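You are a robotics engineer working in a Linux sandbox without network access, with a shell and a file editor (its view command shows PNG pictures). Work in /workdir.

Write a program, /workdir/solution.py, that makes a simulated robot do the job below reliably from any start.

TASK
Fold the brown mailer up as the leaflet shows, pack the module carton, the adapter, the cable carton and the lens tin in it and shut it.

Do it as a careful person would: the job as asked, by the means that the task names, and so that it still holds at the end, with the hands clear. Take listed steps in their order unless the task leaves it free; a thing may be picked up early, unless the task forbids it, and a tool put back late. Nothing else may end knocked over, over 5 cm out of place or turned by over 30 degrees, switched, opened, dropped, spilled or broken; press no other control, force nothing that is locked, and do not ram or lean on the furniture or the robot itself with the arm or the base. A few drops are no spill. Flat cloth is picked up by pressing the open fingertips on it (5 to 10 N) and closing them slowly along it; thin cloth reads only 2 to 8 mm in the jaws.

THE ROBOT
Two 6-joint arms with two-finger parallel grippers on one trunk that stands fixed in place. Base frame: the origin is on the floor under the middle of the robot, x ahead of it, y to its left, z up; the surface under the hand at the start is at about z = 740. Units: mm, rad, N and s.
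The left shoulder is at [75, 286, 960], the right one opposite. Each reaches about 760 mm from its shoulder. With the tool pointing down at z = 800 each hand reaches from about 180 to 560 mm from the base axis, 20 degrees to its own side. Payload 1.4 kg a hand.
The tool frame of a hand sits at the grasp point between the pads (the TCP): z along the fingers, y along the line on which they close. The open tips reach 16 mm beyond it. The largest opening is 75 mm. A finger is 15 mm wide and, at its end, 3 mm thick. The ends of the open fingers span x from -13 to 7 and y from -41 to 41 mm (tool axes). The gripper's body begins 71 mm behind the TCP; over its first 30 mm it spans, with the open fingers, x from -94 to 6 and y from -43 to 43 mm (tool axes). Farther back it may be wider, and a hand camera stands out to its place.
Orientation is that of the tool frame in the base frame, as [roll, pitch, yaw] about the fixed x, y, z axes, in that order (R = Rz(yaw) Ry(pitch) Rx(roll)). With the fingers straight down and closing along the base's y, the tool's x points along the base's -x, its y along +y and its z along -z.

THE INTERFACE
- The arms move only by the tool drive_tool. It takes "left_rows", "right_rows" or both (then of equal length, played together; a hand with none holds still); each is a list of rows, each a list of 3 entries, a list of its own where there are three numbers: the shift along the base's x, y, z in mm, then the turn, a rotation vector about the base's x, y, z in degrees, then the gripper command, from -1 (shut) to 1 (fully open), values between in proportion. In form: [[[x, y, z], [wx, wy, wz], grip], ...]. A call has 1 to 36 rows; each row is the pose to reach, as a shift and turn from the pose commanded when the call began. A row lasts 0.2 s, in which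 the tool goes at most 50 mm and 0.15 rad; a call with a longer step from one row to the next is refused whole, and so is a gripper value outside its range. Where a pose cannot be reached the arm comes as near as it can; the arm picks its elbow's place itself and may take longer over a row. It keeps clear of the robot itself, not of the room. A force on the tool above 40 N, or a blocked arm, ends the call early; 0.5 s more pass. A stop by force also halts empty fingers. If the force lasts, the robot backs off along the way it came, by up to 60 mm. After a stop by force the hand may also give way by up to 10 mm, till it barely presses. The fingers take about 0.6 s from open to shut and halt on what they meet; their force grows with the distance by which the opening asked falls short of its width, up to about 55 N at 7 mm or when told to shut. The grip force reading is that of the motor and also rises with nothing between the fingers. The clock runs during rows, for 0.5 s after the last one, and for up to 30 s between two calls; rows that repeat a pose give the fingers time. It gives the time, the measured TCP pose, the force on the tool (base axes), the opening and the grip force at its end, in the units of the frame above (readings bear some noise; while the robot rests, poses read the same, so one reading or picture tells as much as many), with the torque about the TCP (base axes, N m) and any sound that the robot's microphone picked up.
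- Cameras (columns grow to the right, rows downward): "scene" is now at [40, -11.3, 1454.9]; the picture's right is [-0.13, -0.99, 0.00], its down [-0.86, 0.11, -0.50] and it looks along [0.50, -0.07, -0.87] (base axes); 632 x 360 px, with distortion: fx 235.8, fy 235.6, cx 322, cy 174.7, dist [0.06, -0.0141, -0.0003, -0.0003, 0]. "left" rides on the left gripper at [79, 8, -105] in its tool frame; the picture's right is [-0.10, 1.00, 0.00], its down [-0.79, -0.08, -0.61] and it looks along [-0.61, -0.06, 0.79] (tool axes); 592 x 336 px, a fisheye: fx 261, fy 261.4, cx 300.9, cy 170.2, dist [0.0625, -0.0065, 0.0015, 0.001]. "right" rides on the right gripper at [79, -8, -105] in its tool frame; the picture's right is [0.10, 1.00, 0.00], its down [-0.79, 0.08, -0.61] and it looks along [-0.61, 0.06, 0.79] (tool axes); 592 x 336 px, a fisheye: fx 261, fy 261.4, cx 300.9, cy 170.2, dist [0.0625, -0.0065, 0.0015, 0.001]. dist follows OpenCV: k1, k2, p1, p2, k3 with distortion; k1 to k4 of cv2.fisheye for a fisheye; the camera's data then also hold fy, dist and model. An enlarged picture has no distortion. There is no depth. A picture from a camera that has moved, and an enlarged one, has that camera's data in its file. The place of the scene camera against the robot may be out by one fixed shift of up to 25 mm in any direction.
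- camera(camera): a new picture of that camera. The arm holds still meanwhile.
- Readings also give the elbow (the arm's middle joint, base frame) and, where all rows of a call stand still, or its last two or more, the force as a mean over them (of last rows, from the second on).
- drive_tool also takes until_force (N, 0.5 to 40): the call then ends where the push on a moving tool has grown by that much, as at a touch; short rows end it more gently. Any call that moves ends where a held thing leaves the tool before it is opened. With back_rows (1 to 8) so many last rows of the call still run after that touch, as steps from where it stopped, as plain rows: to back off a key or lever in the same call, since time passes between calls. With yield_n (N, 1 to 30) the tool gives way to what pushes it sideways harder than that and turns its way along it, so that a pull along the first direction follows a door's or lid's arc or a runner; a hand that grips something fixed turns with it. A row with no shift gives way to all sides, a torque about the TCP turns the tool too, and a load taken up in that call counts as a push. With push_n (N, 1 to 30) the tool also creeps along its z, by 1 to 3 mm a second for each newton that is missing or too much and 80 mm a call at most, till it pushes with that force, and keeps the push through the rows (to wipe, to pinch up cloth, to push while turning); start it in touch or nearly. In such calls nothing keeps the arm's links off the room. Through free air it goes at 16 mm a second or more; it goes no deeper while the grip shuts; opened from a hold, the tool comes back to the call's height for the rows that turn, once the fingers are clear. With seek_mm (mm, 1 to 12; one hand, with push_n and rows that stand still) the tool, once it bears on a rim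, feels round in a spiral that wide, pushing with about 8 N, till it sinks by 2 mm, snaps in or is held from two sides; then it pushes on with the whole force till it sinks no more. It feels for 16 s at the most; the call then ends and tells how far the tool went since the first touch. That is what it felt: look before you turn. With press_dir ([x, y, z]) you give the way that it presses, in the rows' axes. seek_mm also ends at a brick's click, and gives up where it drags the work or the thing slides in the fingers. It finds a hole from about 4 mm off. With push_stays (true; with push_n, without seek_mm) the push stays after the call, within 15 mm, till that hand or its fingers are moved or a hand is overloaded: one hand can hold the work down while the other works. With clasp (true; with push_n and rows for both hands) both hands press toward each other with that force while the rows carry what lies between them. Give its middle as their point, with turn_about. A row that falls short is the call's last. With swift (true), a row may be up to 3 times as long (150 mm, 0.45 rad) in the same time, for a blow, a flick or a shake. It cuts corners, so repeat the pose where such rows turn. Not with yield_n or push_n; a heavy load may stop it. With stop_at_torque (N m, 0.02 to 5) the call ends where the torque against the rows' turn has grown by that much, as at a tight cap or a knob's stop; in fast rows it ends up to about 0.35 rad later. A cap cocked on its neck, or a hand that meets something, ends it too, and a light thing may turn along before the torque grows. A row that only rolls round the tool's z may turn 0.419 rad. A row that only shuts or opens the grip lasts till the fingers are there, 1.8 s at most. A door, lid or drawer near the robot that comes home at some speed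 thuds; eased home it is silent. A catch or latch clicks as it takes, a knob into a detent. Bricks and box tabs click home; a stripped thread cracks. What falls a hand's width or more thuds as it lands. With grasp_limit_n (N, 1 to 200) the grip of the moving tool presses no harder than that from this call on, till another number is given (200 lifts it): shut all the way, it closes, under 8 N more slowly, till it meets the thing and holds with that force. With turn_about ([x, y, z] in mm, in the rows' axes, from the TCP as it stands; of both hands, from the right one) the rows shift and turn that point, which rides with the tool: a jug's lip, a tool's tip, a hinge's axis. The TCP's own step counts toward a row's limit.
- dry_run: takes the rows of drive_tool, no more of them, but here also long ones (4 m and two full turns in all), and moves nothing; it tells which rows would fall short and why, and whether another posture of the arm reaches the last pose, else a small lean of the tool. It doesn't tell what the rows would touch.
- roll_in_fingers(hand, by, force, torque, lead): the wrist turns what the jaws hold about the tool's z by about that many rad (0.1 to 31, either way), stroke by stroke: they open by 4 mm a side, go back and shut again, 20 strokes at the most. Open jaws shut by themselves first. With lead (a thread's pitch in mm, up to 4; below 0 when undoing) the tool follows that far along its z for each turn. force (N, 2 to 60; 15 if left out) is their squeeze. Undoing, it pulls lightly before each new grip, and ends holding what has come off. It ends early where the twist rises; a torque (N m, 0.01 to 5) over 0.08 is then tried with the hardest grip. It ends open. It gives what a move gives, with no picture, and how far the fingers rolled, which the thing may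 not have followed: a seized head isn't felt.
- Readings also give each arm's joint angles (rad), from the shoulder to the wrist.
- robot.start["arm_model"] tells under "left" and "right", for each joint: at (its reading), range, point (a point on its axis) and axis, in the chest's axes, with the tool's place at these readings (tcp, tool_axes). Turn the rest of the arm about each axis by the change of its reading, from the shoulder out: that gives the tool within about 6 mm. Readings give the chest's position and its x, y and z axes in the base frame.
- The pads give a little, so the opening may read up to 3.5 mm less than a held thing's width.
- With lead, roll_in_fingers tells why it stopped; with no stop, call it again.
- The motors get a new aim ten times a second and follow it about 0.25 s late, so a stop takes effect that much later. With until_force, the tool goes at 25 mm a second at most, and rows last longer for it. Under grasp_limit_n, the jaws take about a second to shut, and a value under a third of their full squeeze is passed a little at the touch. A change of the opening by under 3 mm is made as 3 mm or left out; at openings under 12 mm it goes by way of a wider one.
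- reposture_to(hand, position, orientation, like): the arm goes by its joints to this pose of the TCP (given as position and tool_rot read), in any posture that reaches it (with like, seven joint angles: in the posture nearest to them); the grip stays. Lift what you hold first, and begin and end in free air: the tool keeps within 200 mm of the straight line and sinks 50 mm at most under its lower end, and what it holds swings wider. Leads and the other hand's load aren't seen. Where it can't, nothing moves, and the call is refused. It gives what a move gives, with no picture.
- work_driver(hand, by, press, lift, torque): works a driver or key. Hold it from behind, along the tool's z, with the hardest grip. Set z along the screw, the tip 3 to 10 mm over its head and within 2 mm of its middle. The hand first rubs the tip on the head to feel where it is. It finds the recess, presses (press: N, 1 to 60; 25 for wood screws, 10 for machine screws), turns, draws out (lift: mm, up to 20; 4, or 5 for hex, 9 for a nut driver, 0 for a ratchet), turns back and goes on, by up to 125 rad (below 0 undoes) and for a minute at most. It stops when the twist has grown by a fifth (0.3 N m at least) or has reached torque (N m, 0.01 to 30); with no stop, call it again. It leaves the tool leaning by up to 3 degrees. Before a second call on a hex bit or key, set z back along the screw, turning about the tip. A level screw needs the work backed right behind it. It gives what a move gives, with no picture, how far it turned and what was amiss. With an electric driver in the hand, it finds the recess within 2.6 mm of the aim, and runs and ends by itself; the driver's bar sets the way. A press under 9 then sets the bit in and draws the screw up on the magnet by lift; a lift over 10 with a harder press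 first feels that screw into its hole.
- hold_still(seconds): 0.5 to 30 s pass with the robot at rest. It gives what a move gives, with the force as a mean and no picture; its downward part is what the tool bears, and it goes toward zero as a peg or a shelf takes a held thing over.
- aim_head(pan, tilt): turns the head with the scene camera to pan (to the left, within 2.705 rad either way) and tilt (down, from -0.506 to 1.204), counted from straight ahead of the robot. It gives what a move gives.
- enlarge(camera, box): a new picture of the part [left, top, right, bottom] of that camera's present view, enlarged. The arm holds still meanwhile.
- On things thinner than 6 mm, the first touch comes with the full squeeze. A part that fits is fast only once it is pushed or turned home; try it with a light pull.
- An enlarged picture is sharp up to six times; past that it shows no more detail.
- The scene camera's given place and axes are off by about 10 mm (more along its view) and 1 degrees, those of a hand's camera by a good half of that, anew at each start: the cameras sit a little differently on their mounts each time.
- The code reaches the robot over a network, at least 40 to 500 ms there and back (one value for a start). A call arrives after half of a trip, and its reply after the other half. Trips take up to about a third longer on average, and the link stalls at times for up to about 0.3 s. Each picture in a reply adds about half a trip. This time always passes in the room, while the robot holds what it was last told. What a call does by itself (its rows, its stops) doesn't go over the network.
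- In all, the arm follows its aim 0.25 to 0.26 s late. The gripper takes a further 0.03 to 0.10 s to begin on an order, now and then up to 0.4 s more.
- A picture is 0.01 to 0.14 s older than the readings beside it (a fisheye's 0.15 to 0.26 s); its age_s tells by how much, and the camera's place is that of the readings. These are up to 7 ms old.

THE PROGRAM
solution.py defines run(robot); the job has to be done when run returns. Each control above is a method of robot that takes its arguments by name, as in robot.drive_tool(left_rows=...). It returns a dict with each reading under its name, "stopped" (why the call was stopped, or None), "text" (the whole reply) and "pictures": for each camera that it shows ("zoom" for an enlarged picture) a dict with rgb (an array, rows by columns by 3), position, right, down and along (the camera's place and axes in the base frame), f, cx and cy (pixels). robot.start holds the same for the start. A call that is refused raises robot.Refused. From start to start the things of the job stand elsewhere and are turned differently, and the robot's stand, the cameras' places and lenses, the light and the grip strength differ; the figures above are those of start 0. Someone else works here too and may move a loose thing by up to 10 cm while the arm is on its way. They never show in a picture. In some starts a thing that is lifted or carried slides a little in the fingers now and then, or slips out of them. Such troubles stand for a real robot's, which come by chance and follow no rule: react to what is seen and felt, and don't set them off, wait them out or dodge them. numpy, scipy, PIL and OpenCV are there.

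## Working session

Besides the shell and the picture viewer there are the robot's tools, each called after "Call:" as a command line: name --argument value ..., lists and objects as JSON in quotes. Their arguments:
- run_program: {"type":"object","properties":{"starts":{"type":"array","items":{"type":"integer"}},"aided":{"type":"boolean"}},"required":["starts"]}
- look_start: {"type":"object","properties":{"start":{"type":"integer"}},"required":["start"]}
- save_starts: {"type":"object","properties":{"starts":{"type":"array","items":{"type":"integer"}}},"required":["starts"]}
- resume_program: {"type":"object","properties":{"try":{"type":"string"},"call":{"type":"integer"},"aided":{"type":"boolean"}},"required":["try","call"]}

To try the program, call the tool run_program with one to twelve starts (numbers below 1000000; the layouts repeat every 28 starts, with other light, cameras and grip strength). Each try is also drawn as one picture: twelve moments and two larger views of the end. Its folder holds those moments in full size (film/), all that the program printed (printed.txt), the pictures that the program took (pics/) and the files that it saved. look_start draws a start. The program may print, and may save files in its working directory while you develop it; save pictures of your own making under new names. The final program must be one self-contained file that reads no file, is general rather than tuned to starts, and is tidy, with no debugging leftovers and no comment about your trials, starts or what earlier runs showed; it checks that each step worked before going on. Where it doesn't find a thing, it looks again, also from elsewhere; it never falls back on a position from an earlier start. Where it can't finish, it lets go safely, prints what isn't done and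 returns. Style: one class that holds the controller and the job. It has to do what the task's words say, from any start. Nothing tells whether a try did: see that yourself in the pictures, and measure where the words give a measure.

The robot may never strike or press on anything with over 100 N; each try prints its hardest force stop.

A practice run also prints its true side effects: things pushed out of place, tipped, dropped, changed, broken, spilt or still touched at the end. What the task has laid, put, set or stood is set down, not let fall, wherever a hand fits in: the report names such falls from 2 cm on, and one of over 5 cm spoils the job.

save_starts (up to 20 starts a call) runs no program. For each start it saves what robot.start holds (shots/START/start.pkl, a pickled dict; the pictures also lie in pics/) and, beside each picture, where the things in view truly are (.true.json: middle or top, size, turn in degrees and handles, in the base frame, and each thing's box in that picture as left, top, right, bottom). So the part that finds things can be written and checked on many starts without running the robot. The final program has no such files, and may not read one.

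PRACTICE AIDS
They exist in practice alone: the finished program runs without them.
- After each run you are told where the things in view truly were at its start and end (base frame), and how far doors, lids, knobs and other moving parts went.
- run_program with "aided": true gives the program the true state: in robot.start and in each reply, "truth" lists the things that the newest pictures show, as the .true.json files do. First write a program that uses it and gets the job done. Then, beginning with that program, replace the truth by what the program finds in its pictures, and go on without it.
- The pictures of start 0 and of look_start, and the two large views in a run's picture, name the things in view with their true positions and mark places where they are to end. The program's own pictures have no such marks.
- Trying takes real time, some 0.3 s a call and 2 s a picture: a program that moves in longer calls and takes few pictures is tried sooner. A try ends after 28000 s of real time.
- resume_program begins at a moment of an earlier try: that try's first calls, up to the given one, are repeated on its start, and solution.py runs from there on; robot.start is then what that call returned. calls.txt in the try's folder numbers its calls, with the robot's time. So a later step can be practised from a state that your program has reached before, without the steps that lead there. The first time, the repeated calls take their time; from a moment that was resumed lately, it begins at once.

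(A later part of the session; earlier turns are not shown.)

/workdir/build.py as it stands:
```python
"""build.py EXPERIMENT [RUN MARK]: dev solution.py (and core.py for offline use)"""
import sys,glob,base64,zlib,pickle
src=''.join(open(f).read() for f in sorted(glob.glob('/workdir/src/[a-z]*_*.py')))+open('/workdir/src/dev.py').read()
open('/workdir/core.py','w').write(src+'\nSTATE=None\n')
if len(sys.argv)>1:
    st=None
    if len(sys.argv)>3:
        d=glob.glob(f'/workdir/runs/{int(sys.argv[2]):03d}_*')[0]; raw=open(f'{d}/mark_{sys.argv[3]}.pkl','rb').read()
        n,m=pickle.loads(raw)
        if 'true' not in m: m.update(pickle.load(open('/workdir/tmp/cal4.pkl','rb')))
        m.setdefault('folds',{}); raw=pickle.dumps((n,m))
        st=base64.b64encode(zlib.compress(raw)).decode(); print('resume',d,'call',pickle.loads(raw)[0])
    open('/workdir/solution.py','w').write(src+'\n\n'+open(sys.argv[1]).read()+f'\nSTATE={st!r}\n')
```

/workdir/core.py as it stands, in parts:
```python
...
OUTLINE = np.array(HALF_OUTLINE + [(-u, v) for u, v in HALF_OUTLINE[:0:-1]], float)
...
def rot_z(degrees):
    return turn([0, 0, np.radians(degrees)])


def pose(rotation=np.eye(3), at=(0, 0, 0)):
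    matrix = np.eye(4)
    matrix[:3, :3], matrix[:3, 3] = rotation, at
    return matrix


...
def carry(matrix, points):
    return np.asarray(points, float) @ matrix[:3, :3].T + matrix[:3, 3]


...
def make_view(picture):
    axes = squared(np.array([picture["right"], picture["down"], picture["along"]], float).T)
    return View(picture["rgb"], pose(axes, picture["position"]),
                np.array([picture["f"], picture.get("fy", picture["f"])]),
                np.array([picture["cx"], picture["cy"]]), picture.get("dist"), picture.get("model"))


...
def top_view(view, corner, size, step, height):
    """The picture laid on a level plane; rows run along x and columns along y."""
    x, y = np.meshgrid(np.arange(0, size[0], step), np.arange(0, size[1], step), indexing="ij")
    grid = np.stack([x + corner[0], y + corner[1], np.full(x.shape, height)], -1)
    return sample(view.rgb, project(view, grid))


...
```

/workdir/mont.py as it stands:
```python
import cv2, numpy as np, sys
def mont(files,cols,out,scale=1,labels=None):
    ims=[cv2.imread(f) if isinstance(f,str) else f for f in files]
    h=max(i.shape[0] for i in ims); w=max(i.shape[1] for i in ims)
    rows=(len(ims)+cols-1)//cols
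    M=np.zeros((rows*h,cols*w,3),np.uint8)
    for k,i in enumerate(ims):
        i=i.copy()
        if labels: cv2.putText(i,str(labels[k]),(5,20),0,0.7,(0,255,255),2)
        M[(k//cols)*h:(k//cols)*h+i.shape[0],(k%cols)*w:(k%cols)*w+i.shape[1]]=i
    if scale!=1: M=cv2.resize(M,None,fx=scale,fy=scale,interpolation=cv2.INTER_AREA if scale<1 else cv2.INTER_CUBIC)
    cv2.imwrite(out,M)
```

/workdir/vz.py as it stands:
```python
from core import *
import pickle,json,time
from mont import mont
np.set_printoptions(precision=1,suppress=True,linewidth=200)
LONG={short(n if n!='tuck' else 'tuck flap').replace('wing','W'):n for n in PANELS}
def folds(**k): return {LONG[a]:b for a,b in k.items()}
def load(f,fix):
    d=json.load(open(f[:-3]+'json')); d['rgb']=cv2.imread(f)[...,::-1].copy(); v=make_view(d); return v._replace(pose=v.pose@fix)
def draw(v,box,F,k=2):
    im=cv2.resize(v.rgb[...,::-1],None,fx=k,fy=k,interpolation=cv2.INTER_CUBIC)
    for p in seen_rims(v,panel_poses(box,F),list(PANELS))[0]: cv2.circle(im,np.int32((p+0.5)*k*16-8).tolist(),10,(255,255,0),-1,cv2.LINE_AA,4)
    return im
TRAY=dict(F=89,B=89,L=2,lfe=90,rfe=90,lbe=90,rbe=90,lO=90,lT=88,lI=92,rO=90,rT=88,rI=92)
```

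View /workdir/tmp/a.png

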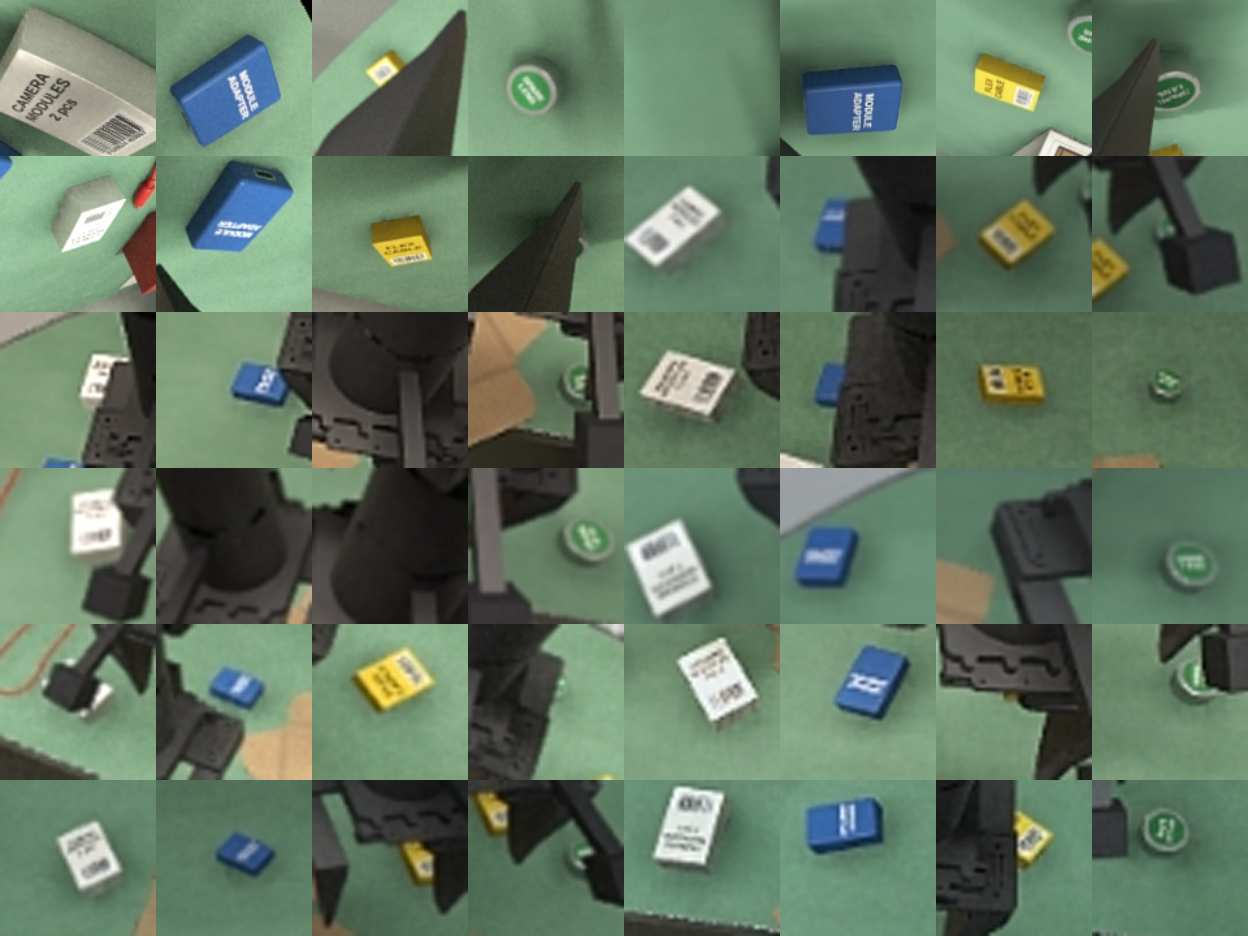

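```bash
cd /workdir && cat > t.py <<'EOF'
from vz import *
ims=[];S=[0,1,3,5,13,12,24,2,10,20,21,7,23,16,9,15]
for s in S:
    v=make_view(pickle.load(open(f'shots/{s}/start.pkl','rb'))['pictures']['scene'])
    im=top_view(v,(150,-700),(840,1400),3.5,740)[::-1,::-1,::-1].copy()
    P=lambda p:np.int32(np.c_[(700-p[:,1])/3.5,(990-p[:,0])/3.5])
    cv2.polylines(im,[P(carry(pose(rot_z(-90),(420,0,0)),np.c_[OUTLINE,0*OUTLINE[:,0]]))],True,(255,255,0),1)
    T=json.load(open(f'shots/{s}/pics/000_scene.true.json')); T=T if isinstance(T,list) else T['things']
    for t in T:
        if t['name'] in ('module carton','adapter','cable carton','lens tin'): cv2.circle(im,P(np.array([t['centre']]))[0].tolist(),10,(255,0,255),1)
    ims.append(im)
mont(ims,4,'tmp/a.png',labels=S)
EOF
python3 t.py
```

```text
(no output)
```

View /workdir/tmp/a.png

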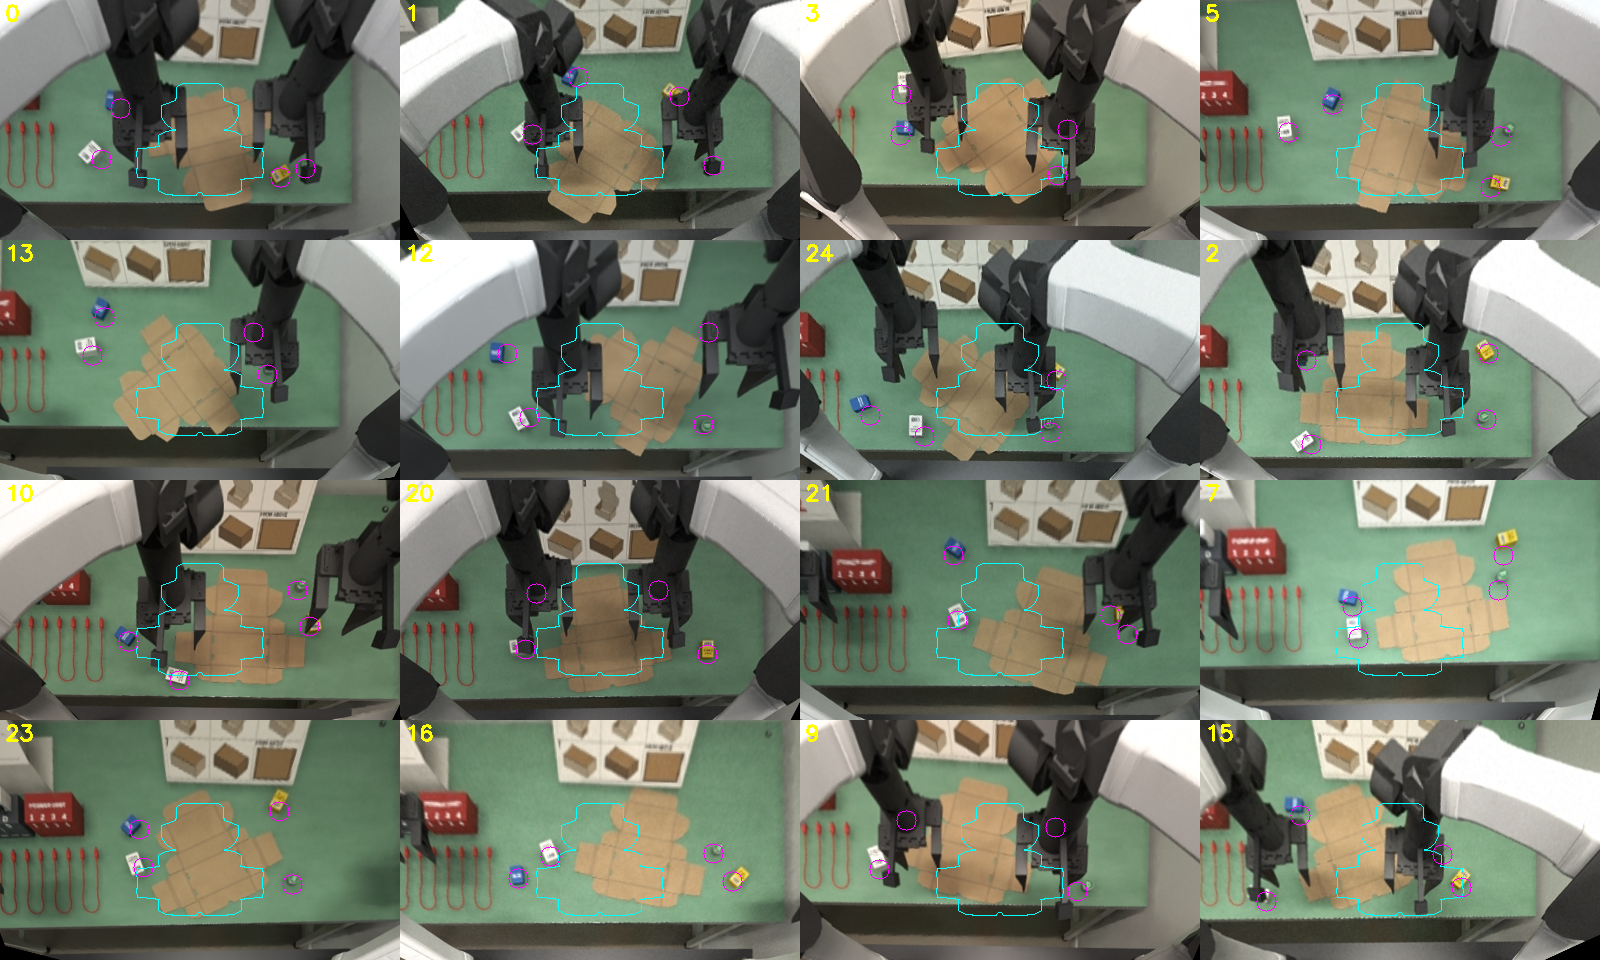

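```bash
cd /workdir && ls && wc -l src/*.py x.py build.py fake.py g3.py vz.py && cat src/a_head.py
```

```text
a1.py
a2.py
a3.py
a4.py
a5.py
build.py
c1.py
c2.py
c3.py
c4.py
c5.py
c6.py
core.py
e1.py
fake.py
g3.py
geo.py
lib.py
model.py
mont.py
off.py
opt.py
pics
reach.py
runs
shots
solution.py
src
start0
t.py
t1.py
t2.py
tmp
v.py
vz.py
x.py
x1.py
x2.py
  350 src/a_head.py
  161 src/aa_card.py
  280 src/b_ctl.py
   54 src/c_fold.py
   87 src/dev.py
  125 x.py
   13 build.py
   28 fake.py
  131 g3.py
   13 vz.py
 1242 total
"""Folds a roll-end mailer from its flat blank, packs four things in it and shuts it.

Lengths are in mm and angles in degrees, but for joint angles and rotation vectors (rad).
A pose is a 4x4 matrix. A hand's pose is that of its fingertips. The mailer's frame has its
origin in the middle of the floor panel, u along the front wall, v toward the lid and w up.
"""
import re
from collections import namedtuple

import cv2
import numpy as np
from scipy.optimize import least_squares
from scipy.spatial.transform import Rotation

HANDS = ("left", "right")
SIDE = {"left": -1, "right": 1}
JOINTS = [0, 1, 3, 4, 5, 6]
TIP = 16.0
TABLE = 740.0
LAG = np.radians([0.33, 0.45, 0.45, 0.45, 0.4, 0.35])     # a joint trails its command by this much
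PLAY = 0.0022                                             # rad, in each gear
STIFFNESS = np.array([80.0, 80.0, 80.0, 10.0, 10.0, 10.0])  # N m / rad, of the motors
FLEX = np.array([0.69, 0.69, 0.69, 6.2, 6.2, 6.2]) / 1000   # rad / N m, of the gears
WEIGHTS = np.array([14.4, 9.6, 4.6, 3.9, 7.8])              # N, of the links from the upper arm out
OPENING = 76.0
CARD = 3.0
UP = np.array([0, 0, 1.0])

HALF_OUTLINE = [
    (0, -102.8), (5.5, -104.3), (9.5, -108.3), (11, -113.8), (95, -113.8), (95, -112.2),
    (121.6, -110.3), (146.3, -96.3), (146.3, -63), (142.8, -59.3), (142.8, -58), (156.2, -58),
    (156.2, -53.8), (218, -50.8), (218, -41), (220.8, -38.5), (220.8, -21), (218, -18.5),
    (218, 18.5), (220.8, 21), (220.8, 38.5), (218, 41), (218, 50.8), (156.2, 53.8), (156.2, 58),
    (142.8, 58), (142.8, 59.3), (146.3, 63), (146.3, 96.5), (121.6, 110.6), (95, 112.5),
    (95, 114.7), (87.3, 114.7), (87.3, 117.3), (94.8, 118.4), (102.8, 122.2), (110.6, 128.2),
    (120.2, 138.6), (127.4, 148.8), (135.6, 163.4), (135.6, 200.6), (87.3, 217.8), (87.3, 224.2),
    (82.3, 224.2), (82.3, 254), (80.6, 263), (76, 270), (69.6, 274.4), (61, 276.2)]
OUTLINE = np.array(HALF_OUTLINE + [(-u, v) for u, v in HALF_OUTLINE[:0:-1]], float)

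# Where the hands look at the blank from: inward, ahead and spin as in tilt(), then u, v and w.
SURVEY = [(40, -10, -60, 200, -70, 80), (0, -10, 0, 130, -50, 100), (-10, 10, 110, 180, -110, 80),
          (60, -10, 80, 160, 10, 80), (60, -10, 30, 120, 60, 90), (50, 40, -20, 130, -10, 90),
          (10, 60, -10, 130, 30, 80), (20, 70, 80, 180, 80, 170)]

Arm = namedtuple("Arm", "at limits points axes tip")
View = namedtuple("View", "rgb pose focal centre dist model")
Crease = namedtuple("Crease", "origin out up")
Panel = namedtuple("Panel", "parent crease corners sides rim along")


class Trouble(Exception):
    """A step cannot be done."""


# ---------------------------------------------------------------- poses

def turn(vector):
    return cv2.Rodrigues(np.asarray(vector, float))[0]


def turn_vector(rotation):
    return Rotation.from_matrix(rotation).as_rotvec()


def rot_x(degrees):
    return turn([np.radians(degrees), 0, 0])


def rot_y(degrees):
    return turn([0, np.radians(degrees), 0])


def rot_z(degrees):
    return turn([0, 0, np.radians(degrees)])


def pose(rotation=np.eye(3), at=(0, 0, 0)):
    matrix = np.eye(4)
    matrix[:3, :3], matrix[:3, 3] = rotation, at
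    return matrix


def invert(matrix):
    return pose(matrix[:3, :3].T, -matrix[:3, :3].T @ matrix[:3, 3])


def carry(matrix, points):
    return np.asarray(points, float) @ matrix[:3, :3].T + matrix[:3, 3]


def nudge(six):
    return pose(turn(six[3:6]), six[:3])


def slide(u, v, degrees):
    return pose(rot_z(degrees), (u, v, 0))


def gap_between(start, end):
    """Shift and rotation vector that lead from one pose to another."""
    return end[:3, 3] - start[:3, 3], turn_vector(end[:3, :3] @ start[:3, :3].T)


def blend(start, end, share):
    shift, spin = gap_between(start, end)
    return pose(turn(spin * share) @ start[:3, :3], start[:3, 3] + shift * share)


def squared(matrix):
    left, _, right = np.linalg.svd(matrix)
    return left @ right


def unit(vector):
    vector = np.asarray(vector, float)
    return vector / (np.linalg.norm(vector, axis=-1, keepdims=True) + 1e-12)


def heading(matrix):
    return np.degrees(np.arctan2(matrix[1, 0], matrix[0, 0]))


def level(matrix):
    """The nearest pose of a card that lies on the table."""
    return pose(rot_z(heading(matrix)), (*matrix[:2, 3], TABLE + CARD / 2))


def wrap(degrees):
    return (degrees + 180) % 360 - 180


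def aim(along, camera_side):
    """Hand rotation with the fingers along one direction and the camera toward another."""
    z = unit(along)
    y = unit(np.cross(z, camera_side))
    return np.column_stack([np.cross(y, z), y, z])


def lean(degrees, toward, camera_side=None):
    """Hand rotation with the fingers off plumb, pointing to a bearing counted from v toward -u.
    The camera is level with the fingers on the robot's side, if no other side is given."""
    if camera_side is None:
        camera_side = rot_z(toward) @ (-np.sign(toward), 0, 0)
    return aim(rot_z(toward) @ rot_x(degrees) @ (0, 0, -1), camera_side)


def tilt(hand, inward, ahead, spin=0):
    """Hand rotation in the mailer's frame: from plumb with the camera toward the robot, the camera
    is spun to the hand's own side, and the fingers are pointed ahead and toward the middle."""
    s = SIDE[hand]
    return rot_y(s * inward) @ rot_x(ahead) @ rot_z(s * spin) @ aim((0, 0, -1), (0, -1, 0))


def swung(crease, degrees):
    """Direction from a crease along its panel at that fold, and the way the panel moves there."""
    c, s = np.cos(np.radians(degrees)), np.sin(np.radians(degrees))
    out, up = np.array(crease.out, float), np.array(crease.up, float)
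    return c * out + s * up, c * up - s * out


def tip_corner(rotation, direction):
    """The point of the shut fingers' end that is foremost in a direction, in the hand's frame."""
    return np.clip(5 * np.asarray(direction, float) @ rotation, -1, 1) * (6, 3, 0)


def pad_tip(rotation, grip, side):
    """The end of the pad of that finger which is on the given side, in the hand's frame."""
    return np.array([0, np.sign(rotation[:, 1] @ side) * (grip + 1) * OPENING / 4, 0])


# ---------------------------------------------------------------- arms

def make_arm(model, chest):
    tool = pose(squared(np.array(model["tool_axes"]).T), np.add(model["tcp"], chest))
    return Arm(np.array(model["at"])[JOINTS], np.array(model["range"])[JOINTS],
               np.array(model["point"])[JOINTS] + chest, unit(np.array(model["axis"])[JOINTS]),
               tool @ pose(at=(0, 0, TIP)))


def chain(arm, angles):
    """Fingertip pose, and a point on and the direction of each joint's axis."""
    link, points, axes = np.eye(4), np.empty((6, 3)), np.empty((6, 3))
    for i in range(6):
        points[i], axes[i] = carry(link, arm.points[i]), link[:3, :3] @ arm.axes[i]
        rotation = turn(arm.axes[i] * (angles[i] - arm.at[i]))
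        link = link @ pose(rotation, arm.points[i] - rotation @ arm.points[i])
    return link @ arm.tip, points, axes


def forward(arm, angles):
    return chain(arm, angles)[0]


def jacobian(arm, angles):
    tip, points, axes = chain(arm, angles)
    return tip, np.vstack([np.cross(axes, tip[:3, 3] - points).T, axes.T])


def sag(arm, angles):
    """How far the links' weight turns each joint beyond its motor."""
    tip, points, axes = chain(arm, angles)
    centres = np.vstack([(points[1:4] + points[2:5]) / 2, carry(tip, [(-44, 0, -180), (-38, 0, -129)])])
    borne = np.triu(np.ones((6, 5)), -1) * WEIGHTS
    lever = (borne @ centres - borne.sum(1)[:, None] * points) / 1000
    torque = axes[:, 1] * lever[:, 0] - axes[:, 0] * lever[:, 1]
    return FLEX * torque + PLAY * np.tanh(torque / 0.06)


def corrected(arm, errors):
    """The arm with its joints' zeros and the seat of its base put right."""
    middle = pose(at=(400, 0, 800))
    seat = middle @ nudge(errors[6:12]) @ invert(middle)
    return Arm(arm.at - errors[:6], arm.limits, carry(seat, arm.points), arm.axes @ seat[:3, :3].T,
               seat @ arm.tip)


def inverse(arm, goal, angles, margin=0.03):
    """Joint angles near the given ones that reach the goal, or None."""
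    weight = np.array([1, 1, 1, 200, 200, 200.0])
    low, high = arm.limits[:, 0] + margin, arm.limits[:, 1] - margin
    for _ in range(40):
        tip, jac = jacobian(arm, angles)
        error = np.concatenate(gap_between(tip, goal)) * weight
        if np.abs(error).max() < 0.05:
            return angles
        jac = jac * weight[:, None]
        step = np.linalg.solve(jac.T @ jac + 25 * np.eye(6), jac.T @ error)
        angles = np.clip(angles + step * min(1, 0.4 / np.abs(step).max()), low, high)
    return None


# ---------------------------------------------------------------- pictures

def make_view(picture):
    axes = squared(np.array([picture["right"], picture["down"], picture["along"]], float).T)
    return View(picture["rgb"], pose(axes, picture["position"]),
                np.array([picture["f"], picture.get("fy", picture["f"])]),
                np.array([picture["cx"], picture["cy"]]), picture.get("dist"), picture.get("model"))


def project(view, points, camera=None):
    """Pixels of points in the base frame."""
    local = carry(invert(view.pose if camera is None else camera), points)
    k = view.dist
    if view.model == "fisheye":
        radius = np.hypot(local[..., 0], local[..., 1]) + 1e-9
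        t = np.arctan2(radius, local[..., 2])
        bent = t * (1 + t**2 * (k[0] + t**2 * (k[1] + t**2 * (k[2] + t**2 * k[3]))))
        flat = local[..., :2] * (bent / radius)[..., None]
    else:
        flat = local[..., :2] / np.maximum(local[..., 2:], 1e-3)
        if view.model:
            r2 = np.minimum((flat**2).sum(-1, keepdims=True), 4)
            flat = flat * (1 + k[0] * r2 + k[1] * r2**2 + k[4] * r2**3)
    return flat * view.focal + view.centre


def sample(image, pixels):
    pixels = np.clip(pixels, -1e4, 1e4).astype(np.float32)
    return cv2.remap(image, pixels[..., 0], pixels[..., 1], cv2.INTER_LINEAR)


def top_view(view, corner, size, step, height):
    """The picture laid on a level plane; rows run along x and columns along y."""
    x, y = np.meshgrid(np.arange(0, size[0], step), np.arange(0, size[1], step), indexing="ij")
    grid = np.stack([x + corner[0], y + corner[1], np.full(x.shape, height)], -1)
    return sample(view.rgb, project(view, grid))


def card_map(rgb):
    """+1 on brown card, -1 on the green mat, 0 elsewhere."""
    r, g, b = np.moveaxis(rgb.astype(np.float32), -1, 0)
    total = r + g + b + 30
    brown = ((r - g) / total > 0.015) & ((g - b) / total > 0.02) & (b > 0.35 * r) & (total > 150)
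    green = ((g - r) / total > 0.03) & (g > b) & (total > 110)
    return brown.astype(np.float32) - green


def outline_marks(polygon, step=5.0):
    """Points along an anticlockwise outline, with its direction and outward normal there."""
    points, along = [], []
    for start, end in zip(polygon, np.roll(polygon, -1, 0)):
        length = np.linalg.norm(end - start)
        if length >= 7:
            count = max(1, int((length - 3) / step))
            shares = (1.5 + (length - 3) * (np.arange(count) + 0.5) / count) / length
            points += [start + (end - start) * share for share in shares]
            along += [(end - start) / length] * count
    points, along = np.array(points), np.array(along)
    zero = np.zeros(len(points))
    return np.c_[points, zero], np.c_[along, zero], np.c_[along[:, 1], -along[:, 0], zero]


def find_card_edges(view, points, along, outward, reach):
    """Looks across each expected edge for a step from card to mat."""
    pixels = project(view, points)
    tangent = project(view, points + along) - pixels
    normal = unit(np.c_[tangent[:, 1], -tangent[:, 0]])
    normal *= np.sign((normal * (project(view, points + outward) - pixels)).sum(1))[:, None]
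    steps = np.arange(-reach - 4, reach + 4.01, 0.5)
    image = cv2.GaussianBlur(view.rgb.astype(np.float32), (0, 0), 0.7)
    strip = sample(image, pixels[:, None] + normal[:, None] * steps[None, :, None])
    kind = card_map(strip)
    fall = strip[:, 6:-10, 0] - strip[:, 10:-6, 0]
    score = fall / (strip[:, 6:-10, 0] + 20) * (kind[:, 2:-14] > 0) * (kind[:, 16:] < 0)
    rows, best = np.arange(len(points)), score.argmax(1)
    found = (score[rows, best] > 0.05) & (best > 0) & (best < score.shape[1] - 1)
    best = np.clip(best, 1, score.shape[1] - 2)
    a, b, c = (fall[rows, best + k] for k in (-1, 0, 1))
    offset = steps[8:-8][best] + 0.5 * np.clip(0.5 * (a - c) / np.minimum(a - 2 * b + c, -1e-6), -1, 1)
    return found, (pixels + normal * offset[:, None])[found], normal[found]


def blank_marks(blank):
    points, along, outward = outline_marks(OUTLINE)
    return (carry(blank, points + (0, 0, CARD / 2)), along @ blank[:3, :3].T,
            outward @ blank[:3, :3].T)


def locate_camera(view, blank, search=True):
    """The camera's pose as the flat blank shows it, with the covariance of that; or None."""
    points, along, outward = blank_marks(blank)
    kind = cv2.GaussianBlur(card_map(view.rgb), (0, 0), 2)
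    probes = np.stack([points - 7 * outward, points + 7 * outward])
    swings = np.radians(np.arange(-12, 12.1, 1.5))

    def contrast(camera):
        inside, outside = sample(kind, project(view, probes, camera))
        return (np.maximum(inside, 0) * np.maximum(-outside, 0)).sum()

    if search:
        view = view._replace(pose=max((view.pose @ pose(turn([a, b, c])) for a in swings for b in swings
                                       for c in swings[4:-4:2]), key=contrast))
    for reach in np.array([14, 10, 6, 3, 3]) * max(1, view.focal[0] / 400):
        found, pixels, normal = find_card_edges(view, points, along, outward, round(reach))
        if found.sum() < 50:
            return None

        def misfit(six):
            seen = project(view, points[found], view.pose @ nudge(six))
            return np.r_[((seen - pixels) * normal).sum(1), six[:3] * 0.03, six[3:] * 6]

        fit = least_squares(misfit, np.zeros(6), loss="cauchy", f_scale=max(0.5, reach / 6),
                            x_scale=[1, 1, 1, 0.01, 0.01, 0.01])
        view = view._replace(pose=view.pose @ nudge(fit.x))
    if np.median(np.abs(fit.fun)) > 0.5:
        return None
    return view.pose, np.linalg.inv(fit.jac.T @ fit.jac + 1e-6 * np.eye(6))
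```

```bash
cd /workdir && cat src/b_ctl.py
```

```text
class Packer:
    """The controller of both arms and the job."""

    def __init__(self, robot):
        self.robot = robot
        self.reading = robot.start
        chest = np.array(robot.start["chest position"])
        self.arms = {h: make_arm(robot.start["arm_model"][h], chest) for h in HANDS}
        self.told_mount = {h: invert(self.read_pose(h)) @ make_view(robot.start["pictures"][h]).pose
                           for h in HANDS}
        self.true, self.mount, self.head_fix = dict(self.arms), dict(self.told_mount), np.eye(4)
        self.sightings, self.placings = [], []
        self.box, self.folds = None, {}
        self.grip = {h: 1.0 for h in HANDS}
        self.sent, self.wanted, self.push, self.lead, self.bias = {}, {}, {}, {}, {}
        for hand in HANDS:
            self.forget_aim(hand)

    # ------------------------------------------------------------ moving

    def read_angles(self, hand):
        return np.array(self.reading[hand + "_joint angles"])[JOINTS]

    def read_pose(self, hand):
        rotation = Rotation.from_euler("xyz", self.reading[hand + "_tool_rot"]).as_matrix()
        return pose(rotation, self.reading[hand + "_position"]) @ pose(at=(0, 0, TIP))

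    def link_angles(self, hand):
        """The readings, less the play by which the upright first joint trails its motor."""
        return self.read_angles(hand) - np.eye(6)[0] * PLAY * self.lead[hand][0] / LAG[0]

    def tip_at(self, hand, angles):
        return forward(self.true[hand], angles + sag(self.true[hand], angles))

    def actual(self, hand):
        """Where the fingertips are, by the calibrated arm."""
        return self.tip_at(hand, self.link_angles(hand))

    def goal(self, hand):
        """Where the fingertips were last sent."""
        return self.tip_at(hand, self.wanted[hand])

    def forget_aim(self, hand):
        self.wanted[hand] = self.read_angles(hand)
        self.sent[hand] = forward(self.arms[hand], self.wanted[hand])
        self.push[hand], self.lead[hand], self.bias[hand] = np.zeros(3), np.zeros(6), np.zeros(6)

    def solve(self, hand, goal, near=None, margin=0.03):
        """Joint readings at which the fingertips are truly at the goal, or None."""
        angles = inverse(self.true[hand], goal, self.wanted[hand] if near is None else near, margin)
        return None if angles is None else angles - sag(self.true[hand], angles)

    def plan(self, ways, speed):
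        """Rows of (joint angles, push, grip) for each hand, through the ways' stations in step."""
        rows = {h: [] for h in ways}
        state = {h: (self.goal(h), self.push[h], self.grip[h]) for h in ways}
        angles = dict(self.wanted)
        for index in range(max(len(way) for way in ways.values())):
            ends, count = {}, 1
            for hand, way in ways.items():
                station = way[min(index, len(way) - 1)]
                start, push, grip = state[hand]
                ends[hand] = (station.get("pose", start), np.array(station.get("push", push), float),
                              station.get("grip", grip))
                shift, spin = gap_between(start, ends[hand][0])
                need = (np.linalg.norm(shift) + 2 * np.linalg.norm(ends[hand][1] - push)) / speed
                need = max(need, np.linalg.norm(spin) / min(0.11, 0.012 * speed),
                           station.get("rows", 3 * abs(ends[hand][2] - grip) / 2))
                count = max(count, int(np.ceil(need - 1e-6)))
            for hand in ways:
                (start, push, grip), (end, end_push, end_grip) = state[hand], ends[hand]
                for share in np.arange(1, count + 1) / count:
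                    angles[hand] = self.solve(hand, blend(start, end, share), angles[hand])
                    if angles[hand] is None:
                        raise Trouble(f"the {hand} hand cannot reach {np.round(end[:3, 3])}")
                    rows[hand].append((angles[hand], push + (end_push - push) * share,
                                       grip + (end_grip - grip) * share))
                state[hand] = ends[hand]
        return rows

    def reaches(self, hand, *goals):
        """Whether the hand can go through these poses."""
        try:
            self.plan({hand: [dict(pose=goal) for goal in goals]}, 60)
        except Trouble:
            return False
        return True

    def command(self, hand, angles, push):
        """The pose to ask for: it leads the joints' friction and winds them up for the push."""
        arm = self.arms[hand]
        change = angles - self.wanted[hand]
        self.lead[hand] = np.clip(self.lead[hand] + 3 * change, -LAG, LAG)
        self.bias[hand] = self.bias[hand] * np.exp(-np.abs(change).max() / 0.8)
        self.wanted[hand], self.push[hand] = angles, push
        wind_up = jacobian(arm, angles)[1][:3].T @ push / 1000 / STIFFNESS
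        asked = np.clip(angles + self.lead[hand] + self.bias[hand] + wind_up,
                        arm.limits[:, 0] + 0.015, arm.limits[:, 1] - 0.015)
        return forward(arm, asked)

    def move(self, speed=30.0, **ways):
        """Leads hands through stations, at `speed` mm a row. A station is a dict that may give
        a pose, a push (N, base axes) to exert there, a grip and a least number of rows."""
        rows = self.plan(ways, speed)
        self.send([{h: (self.command(h, angles, push), grip) for h, (angles, push, grip) in zip(ways, step)}
                   for step in zip(*rows.values())])

    def send(self, steps):
        """Plays steps, each of which gives some hands a pose to ask for and a grip. Card that
        springs from between the fingers stops the arms: they then go on from where they are."""
        for _ in range(len(steps) + 8):
            rows, last = [], dict(self.sent)
            for index, step in enumerate(steps):
                gaps = [gap_between(last[h], end) for h, (end, _) in step.items()]
                count = 1 + int(max(max(np.linalg.norm(a) / 46, np.linalg.norm(b) / 0.14) for a, b in gaps))
                rows += [(index, {h: (blend(last[h], end, (k + 1) / count), grip)
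                                  for h, (end, grip) in step.items()}) for k in range(count)]
                last.update({h: end for h, (end, _) in step.items()})
            self.drive([row for _, row in rows[:36]])
            stopped = self.reading["stopped"]
            if stopped is None and "out of reach" not in self.reading["text"]:
                if len(rows) <= 36:
                    return
                steps = steps[rows[36][0]:]
            elif "left the tool" in str(stopped):
                row = int(re.search(r"in row (\d+)", self.reading["text"]).group(1))
                held = {h: (self.sent[h], self.grip[h]) for h in HANDS}
                steps = [{**held, **step} for step in steps[rows[row - 1][0]:]]
                self.sent = {h: forward(self.arms[h], self.read_angles(h)) for h in HANDS}
            else:
                break
        for hand in HANDS:
            self.forget_aim(hand)
        raise Trouble("a move was cut short: " + self.reading["text"].splitlines()[-1])

    def drive(self, rows):
        back, tables = pose(at=(0, 0, -TIP)), {}
        for hand in rows[0]:
            origin = self.sent[hand] @ back
            gaps = [(*gap_between(origin, row[hand][0] @ back), row[hand][1]) for row in rows]
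            tables[hand + "_rows"] = [[shift.tolist(), np.degrees(spin).tolist(), float(np.clip(grip, -1, 1))]
                                      for shift, spin, grip in gaps]
            self.sent[hand], self.grip[hand] = rows[-1][hand]
        self.reading = self.robot.drive_tool(**tables)

    def settle(self, hand, within=1.2):
        """Trims the command of a free hand, for the moves to come too, till it is where it was sent."""
        for _ in range(4):
            if np.linalg.norm(gap_between(self.actual(hand), self.goal(hand))[0]) < within:
                return
            error = np.clip(self.wanted[hand] - self.link_angles(hand), -0.02, 0.02)
            self.bias[hand] = self.bias[hand] + 0.8 * error
            self.lead[hand] = np.clip(self.lead[hand] + 3 * error, -LAG, LAG)
            self.move(**{hand: [dict(rows=2)]})

    def park(self, *hands):
        """Lifts the hands and takes them out of the head camera's way."""
        ways = {}
        for hand in hands or HANDS:
            now = self.goal(hand)
            aside = pose(aim((0, 0, -1), (-1, 0, 0)), (250, -SIDE[hand] * 400, TABLE + 220))
            high = blend(now, aside, 0.3)
            high[2, 3] = max(high[2, 3], TABLE + 150)
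            ways[hand] = [dict(pose=high, push=(0, 0, 0)), dict(pose=aside)]
        self.move(speed=40, **ways)

    # ------------------------------------------------------------ looking

    def look(self, camera="scene"):
        view = make_view(self.robot.camera(camera=camera)["pictures"][camera])
        if camera == "scene":
            self.scene = view
            return view._replace(pose=view.pose @ self.head_fix)
        return view._replace(pose=self.actual(camera) @ self.mount[camera])

    def zoom(self, points):
        """An enlarged head picture that holds the points."""
        pixels = project(self.scene, points, self.scene.pose @ self.head_fix)
        height, width = self.scene.rgb.shape[:2]
        middle = (pixels.min(0) + pixels.max(0)) / 2
        half = np.array([width, height]) / 2 * np.clip((np.ptp(pixels, axis=0) / (width, height)).max(), 1 / 6, 1)
        middle = np.clip(middle, half, (width, height) - half)
        box = [int(round(edge)) for edge in np.r_[middle - half, middle + half]]
        view = make_view(self.robot.enlarge(camera="scene", box=box)["pictures"]["zoom"])
        return view._replace(pose=view.pose @ self.head_fix)

    def search_blank(self):
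        """The flat blank's rough pose, by matching its shape anywhere on the table."""
        step, corner, half = 4.0, (-100, -800), 75
        kind = card_map(top_view(self.look(), corner, (1300, 1600), step, TABLE))
        best = (0, None)
        for yaw in range(0, 360, 3):
            corners = carry(pose(rot_z(yaw)), np.c_[OUTLINE, 0 * OUTLINE[:, 0]])
            shape = np.zeros((2 * half + 1,) * 2, np.float32)
            cv2.fillPoly(shape, [np.int32(np.round(corners[:, 1::-1] / step)) + half], 1)
            area = shape.sum()
            shape = 2 * shape - cv2.dilate(shape, np.ones((11, 11)))
            score = cv2.matchTemplate(np.maximum(kind, 0), shape, cv2.TM_CCORR) / area
            cell = np.array(np.unravel_index(score.argmax(), score.shape))
            if score.max() > best[0]:
                at = (cell + half) * step + corner
                best = (score.max(), pose(rot_z(yaw), (*at, TABLE + CARD / 2)))
        return best[1] if best[0] > 0.55 else None

    def inspect(self, loose):
        """Measures where the mailer stands and how far the loose panels are folded."""
        poses = panel_poses(self.box, self.folds)
        corners = np.vstack([carry(poses[name], panel.corners) for name, panel in PANELS.items()])
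        view = self.zoom(np.vstack([corners - (35, 35, 0), corners + (35, 35, 0)]))
        score, self.box, self.folds = fit_mailer(view, self.box, self.folds, loose)
        self.note('inspect', round(score), self.box[:2, 3], heading(self.box), ' '.join(f"{short(n)}={self.folds[n]:.0f}/{self.robot.known.get(short(n), -99):.0f}" for n in loose))

    def around_blank(self, margin=25):
        rim = OUTLINE + margin * unit(OUTLINE - (0, 60))
        return carry(self.box, np.c_[rim, 0 * rim[:, 0]])

    def calibrate(self, stations):
        """Finds the arms' errors and the cameras' seats from views of the flat blank."""
        head = self.zoom(self.around_blank(45))
        head_seen = locate_camera(head, self.box)
        if head_seen is None:
            raise Trouble("the flat mailer cannot be made out")
        self.box = head.pose @ invert(head_seen[0]) @ self.box if self.placings else self.box
        self.box = level(self.box)
        head_seen = invert(self.box) @ locate_camera(head, self.box)[0]
        self.placings.append(self.box)
        middle, shots = carry(self.box, (0, 60, 0)), []
        frame = pose(rot_z(-90), (np.clip(middle[0] - 60, 400, 440), 0.5 * middle[1], TABLE))
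        for inward, ahead, spin, u, v, w in stations:
            goals = {h: frame @ pose(tilt(h, inward, ahead, spin), (SIDE[h] * u, v, w)) for h in HANDS}
            ways = {h: [dict(pose=goal, grip=1), dict(rows=2)] for h, goal in goals.items() if self.reaches(h, goal)}
            if ways:
                self.move(**ways)
            shots += [(h, self.link_angles(h), self.look(h)) for h in ways]
        earlier = list(self.sightings)
        for search in (True, False):
            self.sightings = list(earlier)
            for hand, angles, view in shots:
                found = locate_camera(view._replace(pose=self.tip_at(hand, angles) @ self.mount[hand]), self.box, search)
                if found is not None:
                    weight = np.linalg.inv(np.linalg.cholesky(found[1] / 2 + np.diag([0.3] * 3 + [0.001] * 3) ** 2))
                    self.sightings.append((hand, angles, len(self.placings) - 1, invert(found[0]) @ self.box, weight))
            if min(sum(seen[0] == h for seen in self.sightings) for h in HANDS) < 4:
                raise Trouble("the hands' cameras do not see the flat mailer")
            self.fit_calibration()
        self.head_fix = self.head_fix @ invert(head.pose) @ self.box @ head_seen

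    def fit_calibration(self):
        own = np.r_[[0.008] * 3, [0.04] * 3, 12, 4, 5, 0.005, 0.015, 0.005, 4, 4, 9, [0.007] * 3]
        spread = np.r_[own, own, [30, 30, 0.05] * len(self.placings)]
        sagged = [angles + sag(self.true[hand], angles) for hand, angles, *_ in self.sightings]

        def unpack(x):
            errors = dict(zip(HANDS, x[:36].reshape(2, 18)))
            return ({h: corrected(self.arms[h], errors[h]) for h in HANDS},
                    {h: self.told_mount[h] @ nudge(errors[h][12:]) for h in HANDS},
                    [blank @ nudge([u, v, 0, 0, 0, yaw]) for blank, (u, v, yaw) in zip(self.placings, x[36:].reshape(-1, 3))])

        def misfit(x):
            (arms, mounts, blanks), parts = unpack(x), [x / spread]
            for (hand, _, placing, seen, weight), angles in zip(self.sightings, sagged):
                error = seen @ invert(blanks[placing]) @ forward(arms[hand], angles) @ mounts[hand]
                parts.append(weight @ np.r_[error[:3, 3], cv2.Rodrigues(error[:3, :3])[0].ravel()])
            return np.concatenate(parts)

        start = least_squares(misfit, 0 * spread, x_scale=spread, max_nfev=4).x
        fit = least_squares(misfit, start, x_scale=spread, loss="soft_l1", f_scale=2, ftol=1e-3)
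        self.true, self.mount, self.placings = unpack(fit.x)
        self.box = self.placings[-1]
        self.note('calibration', len(self.sightings), fit.fun[len(spread):].std(), np.degrees(fit.x[3:6]), np.degrees(fit.x[21:24]), self.box[:2, 3], heading(self.box))

    def get_ready(self):
        self.park()
        for pan, tilt in [(0, 1.0), (0.4, 0.9), (-0.4, 0.9)]:
            self.reading = self.robot.aim_head(pan=pan, tilt=tilt)
            self.box = self.search_blank()
            if self.box is not None:
                return self.calibrate(SURVEY)
        raise Trouble("the flat mailer is not in sight")
```

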